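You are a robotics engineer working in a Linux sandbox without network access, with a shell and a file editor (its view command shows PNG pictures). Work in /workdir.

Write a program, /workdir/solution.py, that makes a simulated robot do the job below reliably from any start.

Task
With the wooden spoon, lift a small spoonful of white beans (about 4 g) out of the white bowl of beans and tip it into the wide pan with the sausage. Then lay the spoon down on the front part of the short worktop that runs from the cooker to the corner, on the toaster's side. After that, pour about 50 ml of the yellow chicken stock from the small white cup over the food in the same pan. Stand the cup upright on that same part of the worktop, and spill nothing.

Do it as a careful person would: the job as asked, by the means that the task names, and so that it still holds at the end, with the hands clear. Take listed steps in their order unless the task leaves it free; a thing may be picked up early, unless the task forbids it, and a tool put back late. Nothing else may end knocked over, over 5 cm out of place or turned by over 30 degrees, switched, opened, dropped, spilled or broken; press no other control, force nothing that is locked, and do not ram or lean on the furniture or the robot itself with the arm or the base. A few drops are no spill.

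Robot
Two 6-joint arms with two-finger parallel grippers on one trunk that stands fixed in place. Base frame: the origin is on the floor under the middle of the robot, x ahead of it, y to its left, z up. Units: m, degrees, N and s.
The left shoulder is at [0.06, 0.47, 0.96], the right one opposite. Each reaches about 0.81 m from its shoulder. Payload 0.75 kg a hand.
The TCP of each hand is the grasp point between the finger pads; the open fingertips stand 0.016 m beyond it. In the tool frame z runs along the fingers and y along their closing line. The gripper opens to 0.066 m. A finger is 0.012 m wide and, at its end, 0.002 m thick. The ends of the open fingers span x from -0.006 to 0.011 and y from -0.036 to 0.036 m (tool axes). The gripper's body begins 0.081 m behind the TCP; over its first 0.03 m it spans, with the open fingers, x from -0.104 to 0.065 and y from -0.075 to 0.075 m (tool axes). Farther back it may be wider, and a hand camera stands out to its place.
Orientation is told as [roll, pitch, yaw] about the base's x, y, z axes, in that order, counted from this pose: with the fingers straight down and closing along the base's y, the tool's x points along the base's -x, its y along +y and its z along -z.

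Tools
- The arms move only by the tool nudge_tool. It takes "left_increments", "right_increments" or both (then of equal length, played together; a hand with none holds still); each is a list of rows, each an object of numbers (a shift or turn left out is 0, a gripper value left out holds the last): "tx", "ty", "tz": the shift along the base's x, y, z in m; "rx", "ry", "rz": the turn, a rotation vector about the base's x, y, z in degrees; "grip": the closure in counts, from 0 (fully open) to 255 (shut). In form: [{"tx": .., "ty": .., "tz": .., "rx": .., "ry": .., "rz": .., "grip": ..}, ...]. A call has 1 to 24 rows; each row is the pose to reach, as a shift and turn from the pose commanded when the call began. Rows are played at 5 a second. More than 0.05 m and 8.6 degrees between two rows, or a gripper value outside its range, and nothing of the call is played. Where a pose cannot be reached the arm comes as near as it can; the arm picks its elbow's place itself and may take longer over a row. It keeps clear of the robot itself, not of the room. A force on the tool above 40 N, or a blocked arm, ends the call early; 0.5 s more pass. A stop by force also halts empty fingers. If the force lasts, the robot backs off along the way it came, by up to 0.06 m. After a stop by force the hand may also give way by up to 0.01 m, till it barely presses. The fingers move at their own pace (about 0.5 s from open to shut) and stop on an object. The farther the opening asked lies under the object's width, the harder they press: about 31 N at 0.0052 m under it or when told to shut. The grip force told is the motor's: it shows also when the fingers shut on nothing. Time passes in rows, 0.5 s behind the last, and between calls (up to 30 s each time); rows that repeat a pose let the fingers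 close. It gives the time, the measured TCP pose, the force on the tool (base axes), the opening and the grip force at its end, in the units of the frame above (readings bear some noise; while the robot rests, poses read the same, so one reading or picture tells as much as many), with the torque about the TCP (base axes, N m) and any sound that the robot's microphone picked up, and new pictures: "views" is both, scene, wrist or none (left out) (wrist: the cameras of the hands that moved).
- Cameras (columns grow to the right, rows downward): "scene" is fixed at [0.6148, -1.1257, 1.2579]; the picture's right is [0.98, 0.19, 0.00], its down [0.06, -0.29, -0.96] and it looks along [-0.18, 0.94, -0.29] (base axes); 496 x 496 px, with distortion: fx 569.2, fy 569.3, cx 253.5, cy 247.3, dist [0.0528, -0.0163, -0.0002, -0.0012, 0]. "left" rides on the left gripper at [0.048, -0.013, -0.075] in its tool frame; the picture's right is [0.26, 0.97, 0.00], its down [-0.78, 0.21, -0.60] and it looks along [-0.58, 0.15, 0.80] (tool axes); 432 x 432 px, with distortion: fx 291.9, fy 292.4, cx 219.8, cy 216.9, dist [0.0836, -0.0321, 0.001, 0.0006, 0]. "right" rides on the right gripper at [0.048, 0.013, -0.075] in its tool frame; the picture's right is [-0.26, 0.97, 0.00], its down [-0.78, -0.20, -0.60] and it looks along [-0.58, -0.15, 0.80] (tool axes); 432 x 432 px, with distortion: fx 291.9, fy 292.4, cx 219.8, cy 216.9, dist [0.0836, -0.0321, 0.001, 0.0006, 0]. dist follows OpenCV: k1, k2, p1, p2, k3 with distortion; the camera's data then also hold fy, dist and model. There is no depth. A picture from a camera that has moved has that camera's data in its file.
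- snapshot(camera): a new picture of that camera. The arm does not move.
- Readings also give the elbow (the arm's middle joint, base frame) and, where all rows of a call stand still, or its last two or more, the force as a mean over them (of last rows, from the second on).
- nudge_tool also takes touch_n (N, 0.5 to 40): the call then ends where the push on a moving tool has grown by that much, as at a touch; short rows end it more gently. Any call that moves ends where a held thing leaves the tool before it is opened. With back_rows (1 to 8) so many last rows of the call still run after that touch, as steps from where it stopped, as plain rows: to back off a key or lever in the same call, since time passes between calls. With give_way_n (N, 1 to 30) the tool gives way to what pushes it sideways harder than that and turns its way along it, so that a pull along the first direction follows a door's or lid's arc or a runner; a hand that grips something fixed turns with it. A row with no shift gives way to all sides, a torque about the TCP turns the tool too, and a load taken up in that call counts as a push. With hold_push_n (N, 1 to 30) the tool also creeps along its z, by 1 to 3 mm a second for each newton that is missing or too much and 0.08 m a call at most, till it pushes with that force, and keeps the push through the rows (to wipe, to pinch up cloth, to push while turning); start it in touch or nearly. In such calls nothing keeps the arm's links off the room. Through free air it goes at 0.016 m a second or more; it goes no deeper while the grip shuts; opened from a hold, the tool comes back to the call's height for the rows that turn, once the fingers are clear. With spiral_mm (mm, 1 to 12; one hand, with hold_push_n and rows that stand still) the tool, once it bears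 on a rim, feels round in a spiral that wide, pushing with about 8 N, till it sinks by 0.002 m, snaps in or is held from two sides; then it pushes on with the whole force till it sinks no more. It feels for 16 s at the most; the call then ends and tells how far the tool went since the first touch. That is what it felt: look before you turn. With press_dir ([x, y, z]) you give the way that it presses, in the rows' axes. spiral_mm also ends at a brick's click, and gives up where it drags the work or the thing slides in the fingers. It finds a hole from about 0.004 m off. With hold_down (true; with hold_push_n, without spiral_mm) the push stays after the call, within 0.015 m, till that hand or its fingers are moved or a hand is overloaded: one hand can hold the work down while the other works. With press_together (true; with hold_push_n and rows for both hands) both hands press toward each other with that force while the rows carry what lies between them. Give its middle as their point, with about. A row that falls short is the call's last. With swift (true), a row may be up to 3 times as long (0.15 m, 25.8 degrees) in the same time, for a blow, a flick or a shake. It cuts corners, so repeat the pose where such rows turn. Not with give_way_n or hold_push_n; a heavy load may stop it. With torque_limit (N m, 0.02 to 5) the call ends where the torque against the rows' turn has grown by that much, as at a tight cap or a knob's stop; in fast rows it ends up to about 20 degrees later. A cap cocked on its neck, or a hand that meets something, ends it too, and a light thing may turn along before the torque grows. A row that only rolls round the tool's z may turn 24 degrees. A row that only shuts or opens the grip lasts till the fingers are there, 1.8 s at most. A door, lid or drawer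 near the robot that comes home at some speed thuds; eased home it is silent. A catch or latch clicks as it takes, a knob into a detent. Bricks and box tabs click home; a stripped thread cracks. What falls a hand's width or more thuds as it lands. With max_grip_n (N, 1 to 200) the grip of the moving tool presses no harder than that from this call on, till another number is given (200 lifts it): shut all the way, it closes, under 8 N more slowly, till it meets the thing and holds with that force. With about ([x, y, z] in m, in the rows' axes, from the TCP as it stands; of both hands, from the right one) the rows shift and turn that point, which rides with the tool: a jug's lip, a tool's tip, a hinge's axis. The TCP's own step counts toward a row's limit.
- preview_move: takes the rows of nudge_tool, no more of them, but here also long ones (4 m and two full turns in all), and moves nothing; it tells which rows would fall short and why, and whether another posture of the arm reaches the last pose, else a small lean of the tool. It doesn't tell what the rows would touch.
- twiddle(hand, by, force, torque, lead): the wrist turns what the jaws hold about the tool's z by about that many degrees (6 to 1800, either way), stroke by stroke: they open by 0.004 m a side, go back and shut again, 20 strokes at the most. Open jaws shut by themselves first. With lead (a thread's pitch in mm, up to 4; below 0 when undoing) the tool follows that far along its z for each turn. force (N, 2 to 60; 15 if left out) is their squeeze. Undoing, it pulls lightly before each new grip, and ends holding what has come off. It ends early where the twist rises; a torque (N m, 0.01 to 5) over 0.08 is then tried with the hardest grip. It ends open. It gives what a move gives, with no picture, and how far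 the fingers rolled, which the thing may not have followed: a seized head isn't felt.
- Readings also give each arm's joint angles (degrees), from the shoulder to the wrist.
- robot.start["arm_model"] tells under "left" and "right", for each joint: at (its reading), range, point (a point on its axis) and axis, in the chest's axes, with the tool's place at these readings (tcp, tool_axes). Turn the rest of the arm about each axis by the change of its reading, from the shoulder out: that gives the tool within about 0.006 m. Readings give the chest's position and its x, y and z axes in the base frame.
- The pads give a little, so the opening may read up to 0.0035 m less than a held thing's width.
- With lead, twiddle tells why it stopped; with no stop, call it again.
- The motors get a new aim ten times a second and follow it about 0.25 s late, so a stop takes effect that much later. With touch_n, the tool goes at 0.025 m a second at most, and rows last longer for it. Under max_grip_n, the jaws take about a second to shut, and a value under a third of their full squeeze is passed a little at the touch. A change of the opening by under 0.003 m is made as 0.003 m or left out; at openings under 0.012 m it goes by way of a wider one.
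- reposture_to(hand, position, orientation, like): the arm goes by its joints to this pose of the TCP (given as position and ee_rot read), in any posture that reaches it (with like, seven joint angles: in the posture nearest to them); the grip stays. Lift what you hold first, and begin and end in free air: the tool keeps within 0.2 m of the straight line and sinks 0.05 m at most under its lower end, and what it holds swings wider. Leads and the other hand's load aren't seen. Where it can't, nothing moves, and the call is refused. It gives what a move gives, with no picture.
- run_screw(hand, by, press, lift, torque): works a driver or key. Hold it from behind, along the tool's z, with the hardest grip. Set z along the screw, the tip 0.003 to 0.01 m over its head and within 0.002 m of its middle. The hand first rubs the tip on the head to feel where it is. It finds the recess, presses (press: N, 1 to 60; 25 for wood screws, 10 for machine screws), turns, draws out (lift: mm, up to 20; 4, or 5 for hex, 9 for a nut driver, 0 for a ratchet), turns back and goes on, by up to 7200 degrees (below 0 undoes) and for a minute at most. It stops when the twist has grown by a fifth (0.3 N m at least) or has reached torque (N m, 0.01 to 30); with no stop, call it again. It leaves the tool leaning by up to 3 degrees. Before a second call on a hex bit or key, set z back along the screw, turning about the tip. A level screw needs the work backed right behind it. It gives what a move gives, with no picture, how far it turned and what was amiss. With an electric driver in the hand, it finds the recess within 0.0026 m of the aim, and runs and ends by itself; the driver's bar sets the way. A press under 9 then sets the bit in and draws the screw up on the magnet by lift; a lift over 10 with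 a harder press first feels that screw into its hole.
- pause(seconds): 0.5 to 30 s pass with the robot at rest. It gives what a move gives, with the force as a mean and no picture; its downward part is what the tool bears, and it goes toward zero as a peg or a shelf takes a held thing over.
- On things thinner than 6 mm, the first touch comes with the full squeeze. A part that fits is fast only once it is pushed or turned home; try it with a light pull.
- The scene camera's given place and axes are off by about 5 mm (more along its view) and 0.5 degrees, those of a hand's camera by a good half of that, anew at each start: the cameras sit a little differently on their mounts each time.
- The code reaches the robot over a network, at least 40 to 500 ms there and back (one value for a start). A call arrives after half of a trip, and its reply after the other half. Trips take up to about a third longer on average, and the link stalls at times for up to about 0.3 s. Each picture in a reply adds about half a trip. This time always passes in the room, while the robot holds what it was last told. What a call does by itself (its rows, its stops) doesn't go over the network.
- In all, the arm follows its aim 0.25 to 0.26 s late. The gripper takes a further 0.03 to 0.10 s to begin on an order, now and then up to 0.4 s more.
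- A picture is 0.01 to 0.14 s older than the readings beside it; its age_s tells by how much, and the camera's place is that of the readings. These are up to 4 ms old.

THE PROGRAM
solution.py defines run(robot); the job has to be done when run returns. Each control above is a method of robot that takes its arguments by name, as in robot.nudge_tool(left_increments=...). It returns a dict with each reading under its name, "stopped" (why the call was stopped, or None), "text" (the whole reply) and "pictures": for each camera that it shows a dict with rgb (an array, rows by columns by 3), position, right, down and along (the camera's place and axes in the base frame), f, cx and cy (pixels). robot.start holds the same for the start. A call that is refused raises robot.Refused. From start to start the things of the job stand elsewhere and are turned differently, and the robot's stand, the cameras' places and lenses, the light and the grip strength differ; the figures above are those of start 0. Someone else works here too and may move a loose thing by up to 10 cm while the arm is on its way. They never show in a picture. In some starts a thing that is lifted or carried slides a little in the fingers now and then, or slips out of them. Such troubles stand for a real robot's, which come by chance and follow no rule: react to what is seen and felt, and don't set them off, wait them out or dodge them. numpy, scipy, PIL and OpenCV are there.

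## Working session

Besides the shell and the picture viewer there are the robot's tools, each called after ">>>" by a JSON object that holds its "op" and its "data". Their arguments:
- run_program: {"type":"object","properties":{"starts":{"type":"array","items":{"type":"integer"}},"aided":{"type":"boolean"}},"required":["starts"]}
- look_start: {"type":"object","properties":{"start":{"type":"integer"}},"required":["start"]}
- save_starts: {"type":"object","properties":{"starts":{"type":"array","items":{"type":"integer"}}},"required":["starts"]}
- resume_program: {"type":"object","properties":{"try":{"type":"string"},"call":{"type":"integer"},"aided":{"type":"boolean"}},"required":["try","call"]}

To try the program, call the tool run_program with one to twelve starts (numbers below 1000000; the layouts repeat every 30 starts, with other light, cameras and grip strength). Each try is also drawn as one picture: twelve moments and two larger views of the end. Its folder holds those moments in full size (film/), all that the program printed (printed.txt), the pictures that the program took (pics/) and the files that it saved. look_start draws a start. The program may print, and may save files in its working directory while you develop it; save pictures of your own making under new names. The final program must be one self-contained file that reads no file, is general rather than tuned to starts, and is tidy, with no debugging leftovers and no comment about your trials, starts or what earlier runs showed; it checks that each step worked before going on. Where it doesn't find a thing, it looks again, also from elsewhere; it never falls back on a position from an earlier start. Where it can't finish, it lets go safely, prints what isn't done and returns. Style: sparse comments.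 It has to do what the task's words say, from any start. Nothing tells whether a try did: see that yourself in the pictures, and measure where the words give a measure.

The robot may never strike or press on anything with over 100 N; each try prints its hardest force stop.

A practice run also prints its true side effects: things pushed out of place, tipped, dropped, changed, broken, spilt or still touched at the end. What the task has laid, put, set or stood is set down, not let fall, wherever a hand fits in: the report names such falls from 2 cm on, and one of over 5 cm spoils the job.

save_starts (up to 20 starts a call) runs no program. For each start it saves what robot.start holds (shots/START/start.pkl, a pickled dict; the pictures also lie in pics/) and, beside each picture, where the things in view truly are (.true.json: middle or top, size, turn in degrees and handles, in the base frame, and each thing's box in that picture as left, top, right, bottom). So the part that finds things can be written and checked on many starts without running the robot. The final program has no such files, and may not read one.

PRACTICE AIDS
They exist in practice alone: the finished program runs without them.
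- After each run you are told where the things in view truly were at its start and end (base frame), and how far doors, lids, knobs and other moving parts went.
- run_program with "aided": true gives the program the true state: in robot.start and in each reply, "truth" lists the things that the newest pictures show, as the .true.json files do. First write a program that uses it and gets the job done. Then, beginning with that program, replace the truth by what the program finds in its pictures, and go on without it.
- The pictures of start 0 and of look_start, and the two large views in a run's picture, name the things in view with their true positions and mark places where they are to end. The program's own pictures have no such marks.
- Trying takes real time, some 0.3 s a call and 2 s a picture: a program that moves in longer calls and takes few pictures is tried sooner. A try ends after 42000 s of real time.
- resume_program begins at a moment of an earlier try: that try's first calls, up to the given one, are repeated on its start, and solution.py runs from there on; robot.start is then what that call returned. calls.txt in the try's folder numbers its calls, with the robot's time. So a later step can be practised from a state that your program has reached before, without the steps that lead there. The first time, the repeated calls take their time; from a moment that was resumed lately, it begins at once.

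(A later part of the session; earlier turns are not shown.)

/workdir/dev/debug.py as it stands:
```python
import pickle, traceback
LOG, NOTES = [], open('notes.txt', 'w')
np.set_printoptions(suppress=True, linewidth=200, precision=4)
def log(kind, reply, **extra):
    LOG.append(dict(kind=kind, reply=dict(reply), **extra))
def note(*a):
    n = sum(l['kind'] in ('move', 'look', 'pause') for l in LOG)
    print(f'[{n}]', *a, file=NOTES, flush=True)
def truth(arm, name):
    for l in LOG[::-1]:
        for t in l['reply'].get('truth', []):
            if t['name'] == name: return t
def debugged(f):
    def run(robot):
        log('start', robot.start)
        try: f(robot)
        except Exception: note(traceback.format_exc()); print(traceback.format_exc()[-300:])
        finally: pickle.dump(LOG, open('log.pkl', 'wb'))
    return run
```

>>> {"op": "run_program", "data": {"starts": [3,33,0,15,7], "aided": true}}

```text
start 3: the program ran to its end; ended at 51 s after 40 calls; force stops 0; side effects: none; picture: runs/007_start3/film.png
truly, at the start (base frame, m): wooden spoon middle [0.352, -0.352, 0.92], turned 93.0 degrees; bean bowl middle [0.478, -0.44, 0.95], turned -90.0 degrees; saute pan middle [0.405, 0.054, 0.967], turned -154.0 degrees; short worktop top [0.47, -0.39, 0.914], turned -90.0 degrees; small white cup middle [0.525, -0.265, 0.95], turned 1.0 degrees; phone middle [0.375, 0.695, 0.918], turned -72.0 degrees; toaster cancel button middle [0.595, -0.468, 0.952], slid to -0.0 (shut 0.0, open 0.002); saucepan middle [0.626, 0.52, 0.992], turned 142.0 degrees; toaster browning dial middle [0.583, -0.527, 0.952], turned to 100.0 degrees (shut 0.0, open 250.0)
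truly, at the end (base frame, m): wooden spoon middle [0.352, -0.355, 0.92], turned 93.0 degrees; bean bowl middle [0.478, -0.44, 0.95], turned -90.0 degrees; saute pan middle [0.405, 0.054, 0.967], turned -154.0 degrees; small white cup middle [0.525, -0.265, 0.95], turned 1.0 degrees; toaster cancel button middle [0.595, -0.468, 0.952], slid to -0.0 (shut 0.0, open 0.002); gadget drawer middle [0.521, -0.368, 0.786], slid to 0.0 (shut 0.0, open 0.38); toaster browning dial middle [0.583, -0.527, 0.952], turned to 100.0 degrees (shut 0.0, open 250.0); salt pig middle [0.651, -0.249, 0.973], turned -108.0 degrees; cube salt shaker middle [0.676, -0.333, 0.933], turned -86.0 degrees; cube pepper shaker middle [0.68, -0.372, 0.933], turned -81.0 degrees; phone middle [0.375, 0.695, 0.918], turned -72.0 degrees; toaster lever middle [0.696, -0.512, 1.04], slid to -0.0 (shut 0.0, open 0.076); toaster middle [0.727, -0.517, 1.009], turned -98.0 degrees; saucepan middle [0.626, 0.52, 0.992], turned 142.0 degrees
truly, parts that move: toaster cancel button slides from 0 (shut) to 2 (open) mm: -0 at the start, -0 to -0 on the way, -0 at the end; toaster browning dial turns from 0 (shut) to 250 (open) degrees: 100 at the start, 100 to 100 on the way, 100 at the end; toaster lever slides from 0 (shut) to 76 (open) mm: -0 at the start, -0 to -0 on the way, -0 at the end; gadget drawer slides from 0 (shut) to 380 (open) mm: 0 at the start, 0 to 0 on the way, 0 at the end

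start 33: the program ran to its end; ended at 43 s after 40 calls; force stops 1, the hardest at 53 N; side effects: none; picture: runs/007_start33/film.png
truly, at the start (base frame, m): wooden spoon middle [0.352, -0.352, 0.92], turned 93.0 degrees; bean bowl middle [0.478, -0.44, 0.95], turned -90.0 degrees; saute pan middle [0.405, 0.054, 0.967], turned -154.0 degrees; short worktop top [0.47, -0.39, 0.914], turned -90.0 degrees; small white cup middle [0.525, -0.265, 0.95], turned 1.0 degrees; phone middle [0.375, 0.695, 0.918], turned -72.0 degrees; saucepan middle [0.626, 0.52, 0.992], turned 142.0 degrees; salt pig middle [0.651, -0.249, 0.973], turned -108.0 degrees
truly, at the end (base frame, m): wooden spoon middle [0.351, -0.352, 0.92], turned 93.0 degrees; bean bowl middle [0.478, -0.44, 0.95], turned -90.0 degrees; saute pan middle [0.405, 0.054, 0.967], turned -154.0 degrees; small white cup middle [0.525, -0.265, 0.95], turned 1.0 degrees; toaster cancel button middle [0.595, -0.468, 0.952], slid to -0.0 (shut 0.0, open 0.002); toaster browning dial middle [0.583, -0.527, 0.952], turned to 100.0 degrees (shut 0.0, open 250.0); salt pig middle [0.651, -0.249, 0.973], turned -108.0 degrees; phone middle [0.375, 0.695, 0.918], turned -72.0 degrees; toaster lever middle [0.696, -0.512, 1.04], slid to -0.0 (shut 0.0, open 0.076); toaster middle [0.727, -0.517, 1.009], turned -98.0 degrees; saucepan middle [0.626, 0.52, 0.992], turned 142.0 degrees
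truly, parts that move: toaster cancel button slides from 0 (shut) to 2 (open) mm: -0 at the start, -0 to -0 on the way, -0 at the end; toaster browning dial turns from 0 (shut) to 250 (open) degrees: 100 at the start, 100 to 100 on the way, 100 at the end; toaster lever slides from 0 (shut) to 76 (open) mm: -0 at the start, -0 to -0 on the way, -0 at the end; gadget drawer slides from 0 (shut) to 380 (open) mm: 0 at the start, 0 to 0 on the way, 0 at the end

start 0: the program ran to its end; ended at 51 s after 40 calls; force stops 0; side effects: none; picture: runs/007_start0/film.png
truly, at the start (base frame, m): wooden spoon middle [0.402, -0.352, 0.92], turned 93.0 degrees; bean bowl middle [0.532, -0.484, 0.95], turned 83.0 degrees; saute pan middle [0.455, 0.054, 0.967], turned -154.0 degrees; short worktop top [0.52, -0.39, 0.914], turned -90.0 degrees; small white cup middle [0.509, -0.331, 0.95], turned -128.0 degrees; phone middle [0.425, 0.695, 0.918], turned -72.0 degrees
truly, at the end (base frame, m): wooden spoon middle [0.401, -0.353, 0.92], turned 93.0 degrees; bean bowl middle [0.532, -0.484, 0.95], turned 83.0 degrees; saute pan middle [0.455, 0.054, 0.967], turned -154.0 degrees; small white cup middle [0.509, -0.331, 0.95], turned -128.0 degrees; toaster browning dial middle [0.633, -0.527, 0.952], turned to 100.0 degrees (shut 0.0, open 250.0); salt pig middle [0.701, -0.249, 0.973], turned -108.0 degrees; phone middle [0.425, 0.695, 0.918], turned -72.0 degrees; toaster lever middle [0.746, -0.512, 1.04], slid to -0.0 (shut 0.0, open 0.076); toaster middle [0.777, -0.517, 1.009], turned -98.0 degrees
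truly, parts that move: toaster cancel button slides from 0 (shut) to 2 (open) mm: -0 at the start, -0 to -0 on the way, -0 at the end; toaster browning dial turns from 0 (shut) to 250 (open) degrees: 100 at the start, 100 to 100 on the way, 100 at the end; gadget drawer slides from 0 (shut) to 380 (open) mm: 0 at the start, 0 to 0 on the way, 0 at the end; toaster lever slides from 0 (shut) to 76 (open) mm: -0 at the start, -0 to -0 on the way, -0 at the end

start 15: the program ran to its end; ended at 55 s after 40 calls; force stops 0; side effects: none; picture: runs/007_start15/film.png
truly, at the start (base frame, m): wooden spoon middle [0.35, -0.377, 0.92], turned -86.0 degrees; bean bowl middle [0.49, -0.455, 0.95], turned 90.0 degrees; saute pan middle [0.479, 0.027, 0.967], turned -176.0 degrees; short worktop top [0.47, -0.39, 0.914], turned -90.0 degrees; small white cup middle [0.463, -0.288, 0.95], turned -135.0 degrees; phone middle [0.375, 0.695, 0.918], turned -72.0 degrees; toaster cancel button middle [0.595, -0.468, 0.952], slid to -0.0 (shut 0.0, open 0.002); saucepan middle [0.626, 0.52, 0.992], turned 142.0 degrees; toaster browning dial middle [0.583, -0.527, 0.952], turned to 100.0 degrees (shut 0.0, open 250.0)
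truly, at the end (base frame, m): wooden spoon middle [0.349, -0.377, 0.92], turned -86.0 degrees; bean bowl middle [0.49, -0.455, 0.95], turned 90.0 degrees; saute pan middle [0.479, 0.027, 0.967], turned -176.0 degrees; short worktop top [0.47, -0.39, 0.914], turned -90.0 degrees; small white cup middle [0.463, -0.288, 0.95], turned -135.0 degrees; toaster cancel button middle [0.595, -0.468, 0.952], slid to -0.0 (shut 0.0, open 0.002); toaster browning dial middle [0.583, -0.527, 0.952], turned to 100.0 degrees (shut 0.0, open 250.0); salt pig middle [0.651, -0.249, 0.973], turned -108.0 degrees; phone middle [0.375, 0.695, 0.918], turned -72.0 degrees; toaster lever middle [0.696, -0.512, 1.04], slid to -0.0 (shut 0.0, open 0.076); toaster middle [0.727, -0.517, 1.009], turned -98.0 degrees; saucepan middle [0.626, 0.52, 0.992], turned 142.0 degrees
truly, parts that move: toaster cancel button slides from 0 (shut) to 2 (open) mm: -0 at the start, -0 to -0 on the way, -0 at the end; toaster browning dial turns from 0 (shut) to 250 (open) degrees: 100 at the start, 100 to 100 on the way, 100 at the end; gadget drawer slides from 0 (shut) to 380 (open) mm: 0 at the start, 0 to 0 on the way, 0 at the end; toaster lever slides from 0 (shut) to 76 (open) mm: -0 at the start, -0 to -0 on the way, -0 at the end

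start 7: the program ran to its end; ended at 49 s after 40 calls; force stops 0; side effects: none; picture: runs/007_start7/film.png
truly, at the start (base frame, m): wooden spoon middle [0.336, -0.402, 0.92], turned 96.0 degrees; bean bowl middle [0.48, -0.483, 0.95], turned 100.0 degrees; saute pan middle [0.405, 0.054, 0.967], turned -154.0 degrees; short worktop top [0.47, -0.39, 0.914], turned -90.0 degrees; small white cup middle [0.503, -0.285, 0.95], turned -152.0 degrees; phone middle [0.375, 0.695, 0.918], turned -72.0 degrees; toaster cancel button middle [0.595, -0.468, 0.952], slid to -0.0 (shut 0.0, open 0.002); salt pig middle [0.651, -0.249, 0.973], turned -108.0 degrees; saucepan middle [0.626, 0.52, 0.992], turned 142.0 degrees; toaster browning dial middle [0.583, -0.527, 0.952], turned to 100.0 degrees (shut 0.0, open 250.0)
truly, at the end (base frame, m): wooden spoon middle [0.365, -0.458, 0.92], turned 99.0 degrees; bean bowl middle [0.48, -0.483, 0.95], turned 100.0 degrees; saute pan middle [0.405, 0.054, 0.967], turned -154.0 degrees; short worktop top [0.47, -0.39, 0.914], turned -90.0 degrees; small white cup middle [0.503, -0.285, 0.95], turned -152.0 degrees; toaster cancel button middle [0.595, -0.468, 0.952], slid to -0.0 (shut 0.0, open 0.002); toaster browning dial middle [0.583, -0.527, 0.952], turned to 100.0 degrees (shut 0.0, open 250.0); toaster lever middle [0.696, -0.512, 1.04], slid to -0.0 (shut 0.0, open 0.076); salt pig middle [0.651, -0.249, 0.973], turned -108.0 degrees; phone middle [0.375, 0.695, 0.918], turned -72.0 degrees; toaster middle [0.727, -0.517, 1.009], turned -98.0 degrees; saucepan middle [0.626, 0.52, 0.992], turned 142.0 degrees
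truly, parts that move: toaster cancel button slides from 0 (shut) to 2 (open) mm: -0 at the start, -0 to -0 on the way, -0 at the end; toaster browning dial turns from 0 (shut) to 250 (open) degrees: 100 at the start, 100 to 100 on the way, 100 at the end; toaster lever slides from 0 (shut) to 76 (open) mm: -0 at the start, -0 to -0 on the way, -0 at the end; gadget drawer slides from 0 (shut) to 380 (open) mm: 0 at the start, 0 to 0 on the way, 0 at the end
```

```bash
cd /workdir; for s in 3 33 0 15 7; do echo == $s; grep -h "SPOON\|stopped\|Error" runs/007_start$s/notes.txt | cut -d' ' -f3- | awk '{printf "%s %s w%s dz%s t%s z%s | ", $1,$2,$4,$7,$9,$12}'; echo; done; grep -v SPOON runs/007_start0/notes.txt | head -32
```

```text
== 3
down 27.4 w0.0411 dz-10.9 t0 z0.9309 | grip 29.0 w0.0092 dz-9.7 t1 z0.9307 | lift 30.4 w0.0092 dz-10.6 t1 z0.9386 | lift 31.6 w0.0092 dz-10.7 t1 z0.9597 | lift 32.8 w0.0092 dz-10.6 t1 z0.9886 | lift 34.5 w0.0092 dz-10.6 t1 z1.0506 | move 35.7 w0.0092 dz-9.8 t1 z1.0498 | move 37.2 w0.0092 dz-12.2 t3 z1.0292 | move 38.6 w0.0092 dz-12.0 t3 z1.048 | move 40.1 w0.0092 dz-11.8 t3 z1.0308 | move 41.4 w0.0092 dz-12.0 t3 z1.05 | move 42.8 w0.0092 dz-12.5 t3 z1.0325 | move 44.2 w0.0092 dz-12.1 t3 z1.0501 | move 45.5 w0.0092 dz-12.0 t3 z1.03 | 
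== 33
down 23.6 w0.0409 dz-12.5 t0 z0.9325 | stopped in w1 dzthe ton zpassed | grip 24.4 w0.0333 dz-13.4 t0 z0.9334 | lift 25.3 w0.0333 dz-16.6 t0 z0.9366 | lift 26.2 w0.0333 dz-39.1 t0 z0.9591 | lift 27.4 w0.0333 dz-70.8 t0 z0.9908 | lift 28.9 w0.0333 dz-129.1 t0 z1.0491 | move 29.9 w0.0333 dz-130.2 t0 z1.0502 | move 31.0 w0.0333 dz-110.9 t0 z1.0309 | move 32.2 w0.0333 dz-128.9 t0 z1.0489 | move 33.4 w0.0333 dz-111.1 t0 z1.0311 | move 34.5 w0.0333 dz-128.4 t0 z1.0484 | move 35.7 w0.0333 dz-111.6 t0 z1.0316 | move 36.9 w0.0333 dz-129.7 t0 z1.0497 | move 38.0 w0.0333 dz-112.4 t0 z1.0324 | 
== 0
down 26.9 w0.0405 dz-11.9 t0 z0.9319 | grip 28.9 w0.0092 dz-10.7 t3 z0.9317 | lift 30.2 w0.0092 dz-11.2 t2 z0.9382 | lift 31.4 w0.0092 dz-11.5 t2 z0.9585 | lift 32.7 w0.0092 dz-11.4 t3 z0.9894 | lift 34.5 w0.0092 dz-11.4 t2 z1.0504 | move 35.6 w0.0092 dz-11.3 t2 z1.0503 | move 37.0 w0.0092 dz-11.4 t3 z1.0314 | move 38.3 w0.0092 dz-10.8 t2 z1.0488 | move 39.6 w0.0092 dz-11.9 t3 z1.0309 | move 41.0 w0.0092 dz-10.9 t2 z1.0499 | move 42.4 w0.0092 dz-11.1 t2 z1.0281 | move 43.7 w0.0092 dz-11.6 t2 z1.0496 | move 45.0 w0.0092 dz-11.2 t3 z1.0322 | 
== 15
down 30.9 w0.0408 dz-9.9 t0 z0.9299 | grip 32.5 w0.0094 dz-9.7 t1 z0.9297 | lift 33.9 w0.0094 dz-9.4 t1 z0.9414 | lift 35.1 w0.0094 dz-10.1 t1 z0.9581 | lift 36.3 w0.0094 dz-9.9 t1 z0.9899 | lift 38.1 w0.0094 dz-9.4 t1 z1.0514 | move 39.3 w0.0094 dz-10.0 t1 z1.052 | move 40.6 w0.0094 dz-9.2 t0 z1.0272 | move 42.0 w0.0094 dz-9.2 t1 z1.0532 | move 43.5 w0.0094 dz-10.0 t1 z1.029 | move 44.8 w0.0094 dz-9.2 t1 z1.0492 | move 46.2 w0.0094 dz-9.9 t0 z1.0289 | move 47.6 w0.0094 dz-9.8 t1 z1.0498 | move 49.0 w0.0094 dz-9.1 t1 z1.0291 | 
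== 7
down 26.6 w0.0389 dz-10.7 t0 z0.9307 | grip 28.1 w0.0093 dz-10.8 t4 z0.9308 | lift 29.4 w0.0092 dz-10.6 t3 z0.9396 | lift 30.6 w0.0092 dz-10.8 t3 z0.9598 | lift 31.7 w0.0092 dz-10.8 t3 z0.9898 | lift 33.3 w0.0092 dz-11.1 t3 z1.0501 | move 34.4 w0.0092 dz-10.4 t3 z1.0524 | move 35.7 w0.0092 dz-11.1 t3 z1.0281 | move 37.0 w0.0092 dz-13.4 t3 z1.0504 | move 38.3 w0.0092 dz-13.6 t3 z1.0296 | move 39.6 w0.0092 dz-14.2 t3 z1.0502 | move 40.9 w0.0092 dz-13.6 t3 z1.0296 | move 42.2 w0.0092 dz-16.2 t6 z1.0502 | move 43.5 w0.0092 dz-17.0 t6 z1.03 | 
[1]    err [-0.4  0.3 -1.4] [ 0.   0.5 -0.1] [1.2, 0.2, 7.3] 0.0659
[3]    err [ 0.3 -2.1 -2.4] [-0.7  0.1  0.4] [0.4, 0.5, 8.1] 0.0659
[5]    err [-1.4  2.1 -2.9] [-0.7 -0.1  0.3] [-10.9, -12.6, -9.2] 0.0659
[7]    err [ 3.1 -0.3  2.2] [ 0.5 -0.9 -0.6] [-13.2, -4.2, -9.8] 0.0659
[9]    err [-1.4 -0.3  3.2] [ 0.6  0.2 -0.1] [8.6, 2.6, 6.1] 0.0659
[11]    err [-0.4 -0.1 -2.4] [ 0.8  0.8 -0.4] [-9.8, 4.3, -8.1] 0.0659
[12] fingers [ 0.7  1.9 -2.6] 0.8666666666666667
[12] model 7 [-0.016  -0.3896 -1.6207  0.7157 -2.5292 -0.1941 -0.1906 -0.0011 -0.0004 -0.0025 -0.0029]
[13]    err [-1.4 -0.2 -0.4] [0.1 0.6 0.1] [-11.3, -5.2, -4.9] 0.04
[14]    err [-2.6  0.9  0.9] [0.1 0.1 0.4] [1.7, -0.6, 6.7] 0.04
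[16]    err [-1.4  0.4 -0.2] [0.2 0.2 0.4] [1.3, 0.7, 5.2] 0.04
[17]    err [ 0.3  0.2 -0.2] [-0.2 -0.1  0.4] [1.7, -0.5, 6.0] 0.04
[18]    err [ 0.4  0.5 -1.2] [-0.2 -0.1  0.3] [1.9, 0.8, 5.9] 0.04
[19]    err [ 0.5 -0.1  1.9] [ 0.  -0.3  0.3] [7.0, 1.9, 17.1] 0.0405
[20]    err [ 0.5 -0.2  3.9] [ 0.1 -0.4  0.3] [-1.9, -0.8, 16.0] 0.0405
[21]    err [ 0.6 -0.2  5.9] [ 0.1 -0.4  0.3] [1.5, 0.2, 21.0] 0.0405
[22]    err [-1.3  0.1  5.7] [ 0.2 -0.3 -0.2] [-4.0, -1.5, 22.1] 0.0092
[24]    err [-1.2 -0.1 -1.8] [-0.   0.4 -0.3] [0.8, 0.5, -8.3] 0.0092
[25]    err [ 0.7  0.3 -1.5] [ 0.1  0.2 -0.3] [1.2, 1.7, -9.0] 0.0092
[26]    err [ 1.7  0.8 -0.6] [ 0.2 -0.3  0.1] [1.0, 0.7, -8.3] 0.0092
[27]    err [ 0.9 -0.7  0.4] [-0.2  0.1 -0.3] [0.9, 0.7, -7.5] 0.0092
[28]    err [-0.6  0.9  0.3] [-0.1 -0.1 -0.4] [15.0, 3.2, 5.5] 0.0092
[29]    err [ 1.9 -2.   1.4] [ 0.  -0.2  0. ] [-11.3, -5.4, -3.8] 0.0092
[30]    err [ 0.4 -1.1 -1.2] [ 0.1  0.3 -0.1] [13.9, 3.6, 2.3] 0.0092
[31]    err [-1.2  1.2  0.9] [ 0.1 -0.4  0. ] [-12.1, -6.8, -5.0] 0.0092
[32]    err [ 0.6  1.3 -0.1] [-0.   0.2 -0.2] [14.0, 4.4, 2.5] 0.0092
[33]    err [ 0.2 -1.3 -1.9] [ 0.  -0.2  0.5] [-11.6, -5.8, -4.1] 0.0092
[34]    err [-0.1  0.7 -0.4] [-0.1  0.3 -0.2] [14.0, 3.8, 2.1] 0.0092
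[35]    err [-1.4 -1.4  2.2] [ 0.1 -0.3  0.2] [-11.4, -5.8, -4.7] 0.0092
[37]    err [1.  0.1 0.4] [0.1 0.2 0.1] [1.4, 0.9, 5.7] 0.0092
[38]    err [-1.4 -0.9  0.1] [0.1 0.2 0.1] [1.0, 0.7, 5.5] 0.0092
[39]    err [-1.2 -0.7 -0.5] [ 0.1 -0.   0. ] [1.2, 0.2, 5.5] 0.0402
```

```bash
cd /workdir && ls && cat build.sh && cat src/10_core.py
```

```text
__pycache__
build.sh
dev
pics
runs
shots
solution.py
src
start0
tools
view
#!/bin/bash
# build.sh [experiment.py] -> solution.py with debug hooks;  build.sh final -> stripped
cd /workdir
if [ "$1" = final ]; then cat src/*.py | grep -v '#D$' > solution.py
else { cat src/*.py; cat dev/debug.py; [ -n "$1" ] && cat "$1"; echo 'run = debugged(run)'; } > solution.py; fi
python3 -m py_compile solution.py
"""Spoon beans into the pan, pour stock over them, and put spoon and cup back on the worktop.

The right arm does the job. It first calibrates its joints on the worktop's speckle, so that
everything after is measured by the hand camera and planned in one consistent frame.
"""
import cv2
import numpy as np
from scipy.ndimage import map_coordinates
from scipy.optimize import brentq, least_squares
from scipy.spatial.transform import Rotation

X, Y, Z = np.eye(3)
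DOWN = np.diag([-1.0, 1.0, -1.0])

SHOULDER = np.array([0.06, -0.47, 0.96])
UPPER_ARM, CRANK, FOREARM, HAND = 0.3059, 11.31, 0.3, 0.2
JOINT_LOW = np.array([-172, -100, 24, -172, -102, -172.0])
JOINT_HIGH = np.array([172, 68, 175, 172, 123, 172.0])

TOP = 0.914


class Trouble(Exception):
    """A step did not work."""


def unit(v):
    v = np.asarray(v, float)
    return v / np.linalg.norm(v, axis=-1, keepdims=True)


def turn(axis, degrees):
    return Rotation.from_rotvec(np.radians(degrees) * unit(axis)).as_matrix()


def spin(rotvec):
    return Rotation.from_rotvec(rotvec, degrees=True).as_matrix()


def rotvec(R):
    return Rotation.from_matrix(R).as_rotvec(degrees=True)


def level(heading):
    return np.array([np.cos(np.radians(heading)), np.sin(np.radians(heading)), 0.0])


def bearing(v):
    return np.degrees(np.arctan2(v[1], v[0]))


def at_height(p, z):
    return np.array([p[0], p[1], z])


def aim(heading, lean=0.0, roll=0.0):
    """Tool axes with the camera facing the heading and the fingers leaning that way."""
    return turn(Z, heading) @ turn(X, roll) @ turn(Y, -lean) @ DOWN


def ring(centre, radius, n=72, axes=np.eye(3), ahead=0.0):
    t = np.arange(n) * 2 * np.pi / n + ahead
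    return centre + radius * (np.outer(np.cos(t), axes[:, 0]) + np.outer(np.sin(t), axes[:, 1]))


# ---------------------------------------------------------------- kinematics

def forward(q):
    upper = turn(Z, q[0]) @ turn(Y, q[1])
    fore = upper @ turn(Y, q[2])
    R = fore @ Rotation.from_euler('ZYZ', q[3:], degrees=True).as_matrix()
    return SHOULDER + upper @ turn(Y, CRANK) @ Z * UPPER_ARM + fore @ Z * FOREARM + R @ Z * HAND, R


def inverse(p, R):
    w = p - R[:, 2] * HAND - SHOULDER
    c = np.clip((w @ w - UPPER_ARM ** 2 - FOREARM ** 2) / (2 * UPPER_ARM * FOREARM), -1, 1)
    bend = np.arccos(c)
    rise = np.arctan2(np.hypot(w[0], w[1]), w[2]) - np.arctan2(FOREARM * np.sin(bend), UPPER_ARM + FOREARM * c)
    q = [bearing(w), np.degrees(rise) - CRANK, np.degrees(bend) + CRANK]
    M = (turn(Z, q[0]) @ turn(Y, q[1] + q[2])).T @ R
    return np.r_[q, np.degrees([np.arctan2(M[1, 2], M[0, 2]), np.arccos(np.clip(M[2, 2], -1, 1)),
                                np.arctan2(M[2, 1], -M[2, 0])])]


class Model:
    """How the hand and its camera truly lie against the motors' readings."""

    # joints 2 to 6 (degrees), camera tilt (degrees), tool shift and height of the stand (m)
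    SPREAD = np.array([0.6, 0.8, 3.0, 1.2, 3.0, 0.3, 0.3, 0.004, 0.003, 0.005, 0.008])

    def __init__(self, x=np.zeros(11), camera_shift=np.zeros(3)):
        self.x, self.camera_shift = x, camera_shift
        self.offsets, self.camera_tilt = np.r_[0, x[:5]], spin([x[5], x[6], 0])
        self.tool_shift, self.lift = x[7:10], x[10] * Z

    def true(self, p, R):
        p, R = forward(inverse(p, R) + self.offsets)
        return p + R @ self.tool_shift + self.lift, R

    def joints(self, p, R):
        return inverse(p - R @ self.tool_shift - self.lift, R) - self.offsets

    def reaches(self, p, R):
        q = self.joints(p, R)
        return bool((q > JOINT_LOW).all() and (q < JOINT_HIGH).all())


def read_pose(reply):
    R = Rotation.from_euler('xyz', reply['right_ee_rot'], degrees=True).as_matrix() @ DOWN
    return np.array(reply['right_position'], float), R


# ---------------------------------------------------------------- pictures

class Picture:
    """A picture of the right hand's camera, placed in the room by the model."""

    def __init__(self, reply, model):
        self.lens = lens = reply['pictures']['right']
        self.rgb = np.asarray(lens['rgb'], np.float32)
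        self.read = p, R = read_pose(reply)
        self.width = reply['right_width']
        axes = Rotation.from_matrix(np.array([lens['right'], lens['down'], lens['along']]).T).as_matrix()
        self.mount = R.T @ (np.asarray(lens['position']) - p), R.T @ axes
        self.place(model)

    def place(self, model, slip=np.zeros(6)):
        p, R = model.true(*self.read)
        self.hand = p, R = p + slip[:3], spin(slip[3:]) @ R
        self.eye = p + R @ (self.mount[0] + model.camera_shift)
        self.axes = R @ model.camera_tilt @ self.mount[1]

    def from_tool(self, points):
        return self.hand[0] + np.asarray(points) @ self.hand[1].T

    def to_tool(self, points):
        return (np.asarray(points) - self.hand[0]) @ self.hand[1]

    def project(self, points):
        v = (np.asarray(points) - self.eye) @ self.axes
        depth = np.maximum(v[..., 2], 1e-4)
        x, y = v[..., 0] / depth, v[..., 1] / depth
        k1, k2, p1, p2 = self.lens['dist'][:4]
        r2 = np.minimum(x * x + y * y, 2.0)
        g = 1 + k1 * r2 + k2 * r2 * r2
        u = self.lens['f'] * (x * g + 2 * p1 * x * y + p2 * (r2 + 2 * x * x)) + self.lens['cx']
        w = self.lens['fy'] * (y * g + p1 * (r2 + 2 * y * y) + 2 * p2 * x * y) + self.lens['cy']
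        return np.clip(np.stack([u, w], -1), -5000, 5000)

    def rays(self, pixels):
        lens = self.lens
        K = np.array([[lens['f'], 0, lens['cx']], [0, lens['fy'], lens['cy']], [0, 0, 1.0]])
        xy = cv2.undistortPoints(np.asarray(pixels, float).reshape(-1, 1, 2), K, np.asarray(lens['dist'], float))
        return np.c_[xy[:, 0], np.ones(len(xy))] @ self.axes.T

    def on_plane(self, pixels, z):
        rays = self.rays(pixels)
        return self.eye + rays * ((z - self.eye[2]) / np.minimum(rays[:, 2], -1e-3))[:, None]

    def sample(self, image, points):
        return cv2.remap(np.asarray(image, np.float32), self.project(points).astype(np.float32), None, cv2.INTER_LINEAR)

    def colours(self, tint, blur=0.8):
        """Brightness, redness and yellowness, the last two as log ratios against the worktop's tint."""
        r, g, b = np.moveaxis(cv2.GaussianBlur(self.rgb, (0, 0), blur) + 6, 2, 0)
        return (r + g + b) / 3 - 6, np.log(r / g) - tint[0], np.log(g / b) - tint[1]

    def tint(self):
        light, red, yellow = self.colours((0, 0))
        bright = light > 0.6 * np.percentile(light, 95)
        return np.array([np.median(red[bright]), np.median(yellow[bright])])


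class Grid:
    """A level raster over the room; rows run along y and columns along x."""

    def __init__(self, x0, x1, y0, y1, step):
        self.origin, self.step = np.array([x0, y0]), step
        self.xy = np.stack(np.meshgrid(np.arange(x0, x1, step), np.arange(y0, y1, step)), -1)

    def points(self, z):
        return np.dstack([self.xy, np.full(self.xy.shape[:2], z)])

    def place(self, cells, z):
        xy = self.origin + self.step * np.asarray(cells, float)
        return np.concatenate([xy, np.full(xy.shape[:-1] + (1,), z)], -1)


def shrink(mask, n):
    return cv2.erode(mask.astype(np.uint8), cv2.getStructuringElement(cv2.MORPH_ELLIPSE, (n, n))) > 0


def grow(mask, n):
    return cv2.dilate(mask.astype(np.uint8), cv2.getStructuringElement(cv2.MORPH_ELLIPSE, (n, n))) > 0


def blobs(mask, least):
    """Masks of the connected parts with at least so many cells, the largest first."""
    n, labels, stats, _ = cv2.connectedComponentsWithStats(mask.astype(np.uint8))
    order = sorted(range(1, n), key=lambda i: -stats[i, cv2.CC_STAT_AREA])
    return [labels == i for i in order if stats[i, cv2.CC_STAT_AREA] >= least]


def cells(mask):
    return np.argwhere(mask)[:, ::-1].astype(float)


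def fit_outline(image, outline, x, spread, reaches, least, usable=None):
    """Adjust x till outline(x) lies on the image's edges.

    outline(x) gives pixels on the edge and pixels a little farther along it, with the higher values on the
    left of that way. Returns x and, for each point, whether an edge of at least that slope was met there.
    """
    start = x = np.asarray(x, float)
    for reach in reaches:
        on, ahead = outline(x)
        way = unit(ahead - on + 1e-9)
        normal = np.stack([way[:, 1], -way[:, 0]], 1)
        steps = np.arange(-reach, reach + 0.01, 0.25)
        probes = on[:, None] + steps[:, None] * normal[:, None]
        slope = 4 * np.gradient(map_coordinates(image, [probes[..., 1], probes[..., 0]], order=1, cval=np.nan), axis=1)
        slope = cv2.GaussianBlur(np.nan_to_num(slope), (7, 1), 1.5)
        best = (slope * (1 - 0.4 * (steps / reach) ** 2)).argmax(1)
        found = on + steps[best, None] * normal
        good = (slope[np.arange(len(on)), best] > least) & (best > 0) & (best < len(steps) - 1)
        if usable is not None:
            good &= map_coordinates(usable.astype(np.uint8), [found[:, 1], found[:, 0]], order=0) > 0

        def misses(v):
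            return ((outline(v)[0] - found) * normal).sum(1)

        x = least_squares(lambda v: np.r_[misses(v)[good], 0.5 * (v - start) / spread], x, x_scale=spread,
                          loss='soft_l1' if reach > 5 else 'cauchy', f_scale=max(0.5, reach / 8)).x
    return x, good & (np.abs(misses(x)) < 1.2)


# ---------------------------------------------------------------- calibration

WORKTOP = Grid(0.22, 0.78, -0.85, -0.05, 0.00125)
PATCH = 13


def speckle(picture, tint):
    """The worktop's texture as seen from straight above, and where it is visible."""
    light, red, yellow = picture.colours(tint, 1.0)
    stone = (light > 45) & (np.abs(red) < 0.08) & (np.abs(yellow) < 0.12)
    stone = shrink(grow(stone, 5), 9)
    points = WORKTOP.points(TOP)
    sight = points - picture.eye
    near = (sight ** 2).sum(2) / np.abs(sight[..., 2]) < 0.9
    seen = ((picture.sample(stone, points) > 0.99) & near).astype(np.float32)
    texture = picture.sample(np.log(picture.rgb.mean(2) + 6), points)
    texture -= cv2.GaussianBlur(texture * seen, (0, 0), 6) / (cv2.GaussianBlur(seen, (0, 0), 6) + 1e-6)
    return cv2.GaussianBlur(texture * seen, (0, 0), 0.9) * seen, seen


def match_speckle(a, b, reach):
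    """Cells of two speckle maps that show the same spot."""
    size, edge = 2 * PATCH + 1, PATCH + reach
    both = (cv2.blur(a[1], (size, size)) > 0.85) & (cv2.blur(b[1], (size, size)) > (0.85 if reach < 10 else 0.3))
    pairs = []
    for row in range(edge, both.shape[0] - edge, 11):
        for col in range(edge, both.shape[1] - edge, 11):
            if not both[row, col]:
                continue
            score = cv2.matchTemplate(b[0][row - edge:row + edge + 1, col - edge:col + edge + 1],
                                      a[0][row - PATCH:row + PATCH + 1, col - PATCH:col + PATCH + 1],
                                      cv2.TM_CCOEFF_NORMED)
            _, peak, _, (i, j) = cv2.minMaxLoc(score)
            if peak > 0.55 and 0 < i < 2 * reach and 0 < j < 2 * reach:
                fine = [0.5 * (lo - hi) / (lo - 2 * peak + hi - 1e-9) for lo, hi in
                        ((score[j, i - 1], score[j, i + 1]), (score[j - 1, i], score[j + 1, i]))]
                pairs.append((col, row, col + i - reach + fine[0], row + j - reach + fine[1]))
    pairs = np.array(pairs, float).reshape(-1, 4)
    if len(pairs) < 14:
        return pairs[:0]
    _, agree = cv2.findHomography(pairs[:, :2], pairs[:, 2:], cv2.RANSAC, 1.5 if reach > 10 else 0.7)
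    return pairs[agree[:, 0] > 0] if agree is not None and agree.sum() >= 14 else pairs[:0]


def calibrate_joints(pictures, tint, model):
    """Fit the model so that all pictures agree on the worktop; also tells how many pictures took part."""
    spread = np.r_[Model.SPREAD, np.tile([0.0004] * 3 + [0.08] * 3, len(pictures))]
    x = np.r_[model.x, np.zeros(6 * len(pictures))] / spread

    def place_all(v):
        placed = Model((v * spread)[:11], model.camera_shift)
        for picture, slip in zip(pictures, (v * spread)[11:].reshape(-1, 6)):
            picture.place(placed, slip)
        return placed

    for reach in (36, 8, 4):
        place_all(x)
        maps = [speckle(picture, tint) for picture in pictures]
        links = []
        for i in range(len(pictures)):
            for j in range(max(0, i - 2) if reach > 10 else 0, i):
                pairs = match_speckle(maps[i], maps[j], reach)
                if len(pairs):
                    pairs = pairs[::len(pairs) // 40 + 1]
                    links.append([(k, (WORKTOP.place(c, TOP) - pictures[k].eye) @ pictures[k].axes)
                                  for k, c in ((i, pairs[:, :2]), (j, pairs[:, 2:]))])
        if not links:
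            return model, 0

        def spots(k, rays):
            rays = rays @ pictures[k].axes.T
            return pictures[k].eye[:2] + rays[:, :2] * (TOP - pictures[k].eye[2]) / rays[:, 2:]

        def misfit(v):
            place_all(v)
            gaps = np.concatenate([(spots(*a) - spots(*b)).ravel() for a, b in links]) / 0.0004
            return np.r_[gaps / (1 + gaps ** 2 / 4) ** 0.25, v]

        x = least_squares(misfit, x, max_nfev=12).x
    return place_all(x), len({k for link in links for k, _ in link})


def calibrate_fingers(pictures, model):
    """Find the camera's place against the open fingertips, which stay dark in every picture."""
    picture = pictures[-1]
    image = np.mean([np.minimum(p.rgb.mean(2), 100) for p in pictures], 0)
    image = cv2.GaussianBlur(image.astype(np.float32), (0, 0), 0.8)
    half = picture.width / 2 - 0.0005
    corners = np.array([[0.011, half + 0.0125, 0.005], [0.011, half, 0.016], [0.001, half, 0.016],
                        [-0.0048, half, -0.010]])
    t = np.linspace(0.15, 0.85, 10)[:, None]
    sides = [(a, b) for c in (corners[::-1], corners * [1, -1, 1]) for a, b in zip(c, c[1:])]
    on, ahead = (np.vstack([a + (b - a) * (t + d) for a, b in sides]) for d in (0, 0.01))

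    def outline(shift):
        return picture.project(picture.from_tool(on - shift)), picture.project(picture.from_tool(ahead - shift))

    shift, good = fit_outline(image, outline, np.zeros(3), np.full(3, 0.004), (22, 10, 4, 3), 3.0)
    note('fingers', np.round(shift * 1000, 1), good.mean())  #D
    if good.mean() < 0.5:
        return model
    x = model.x.copy()
    x[7:10] -= shift
    return Model(x, model.camera_shift + shift)
```

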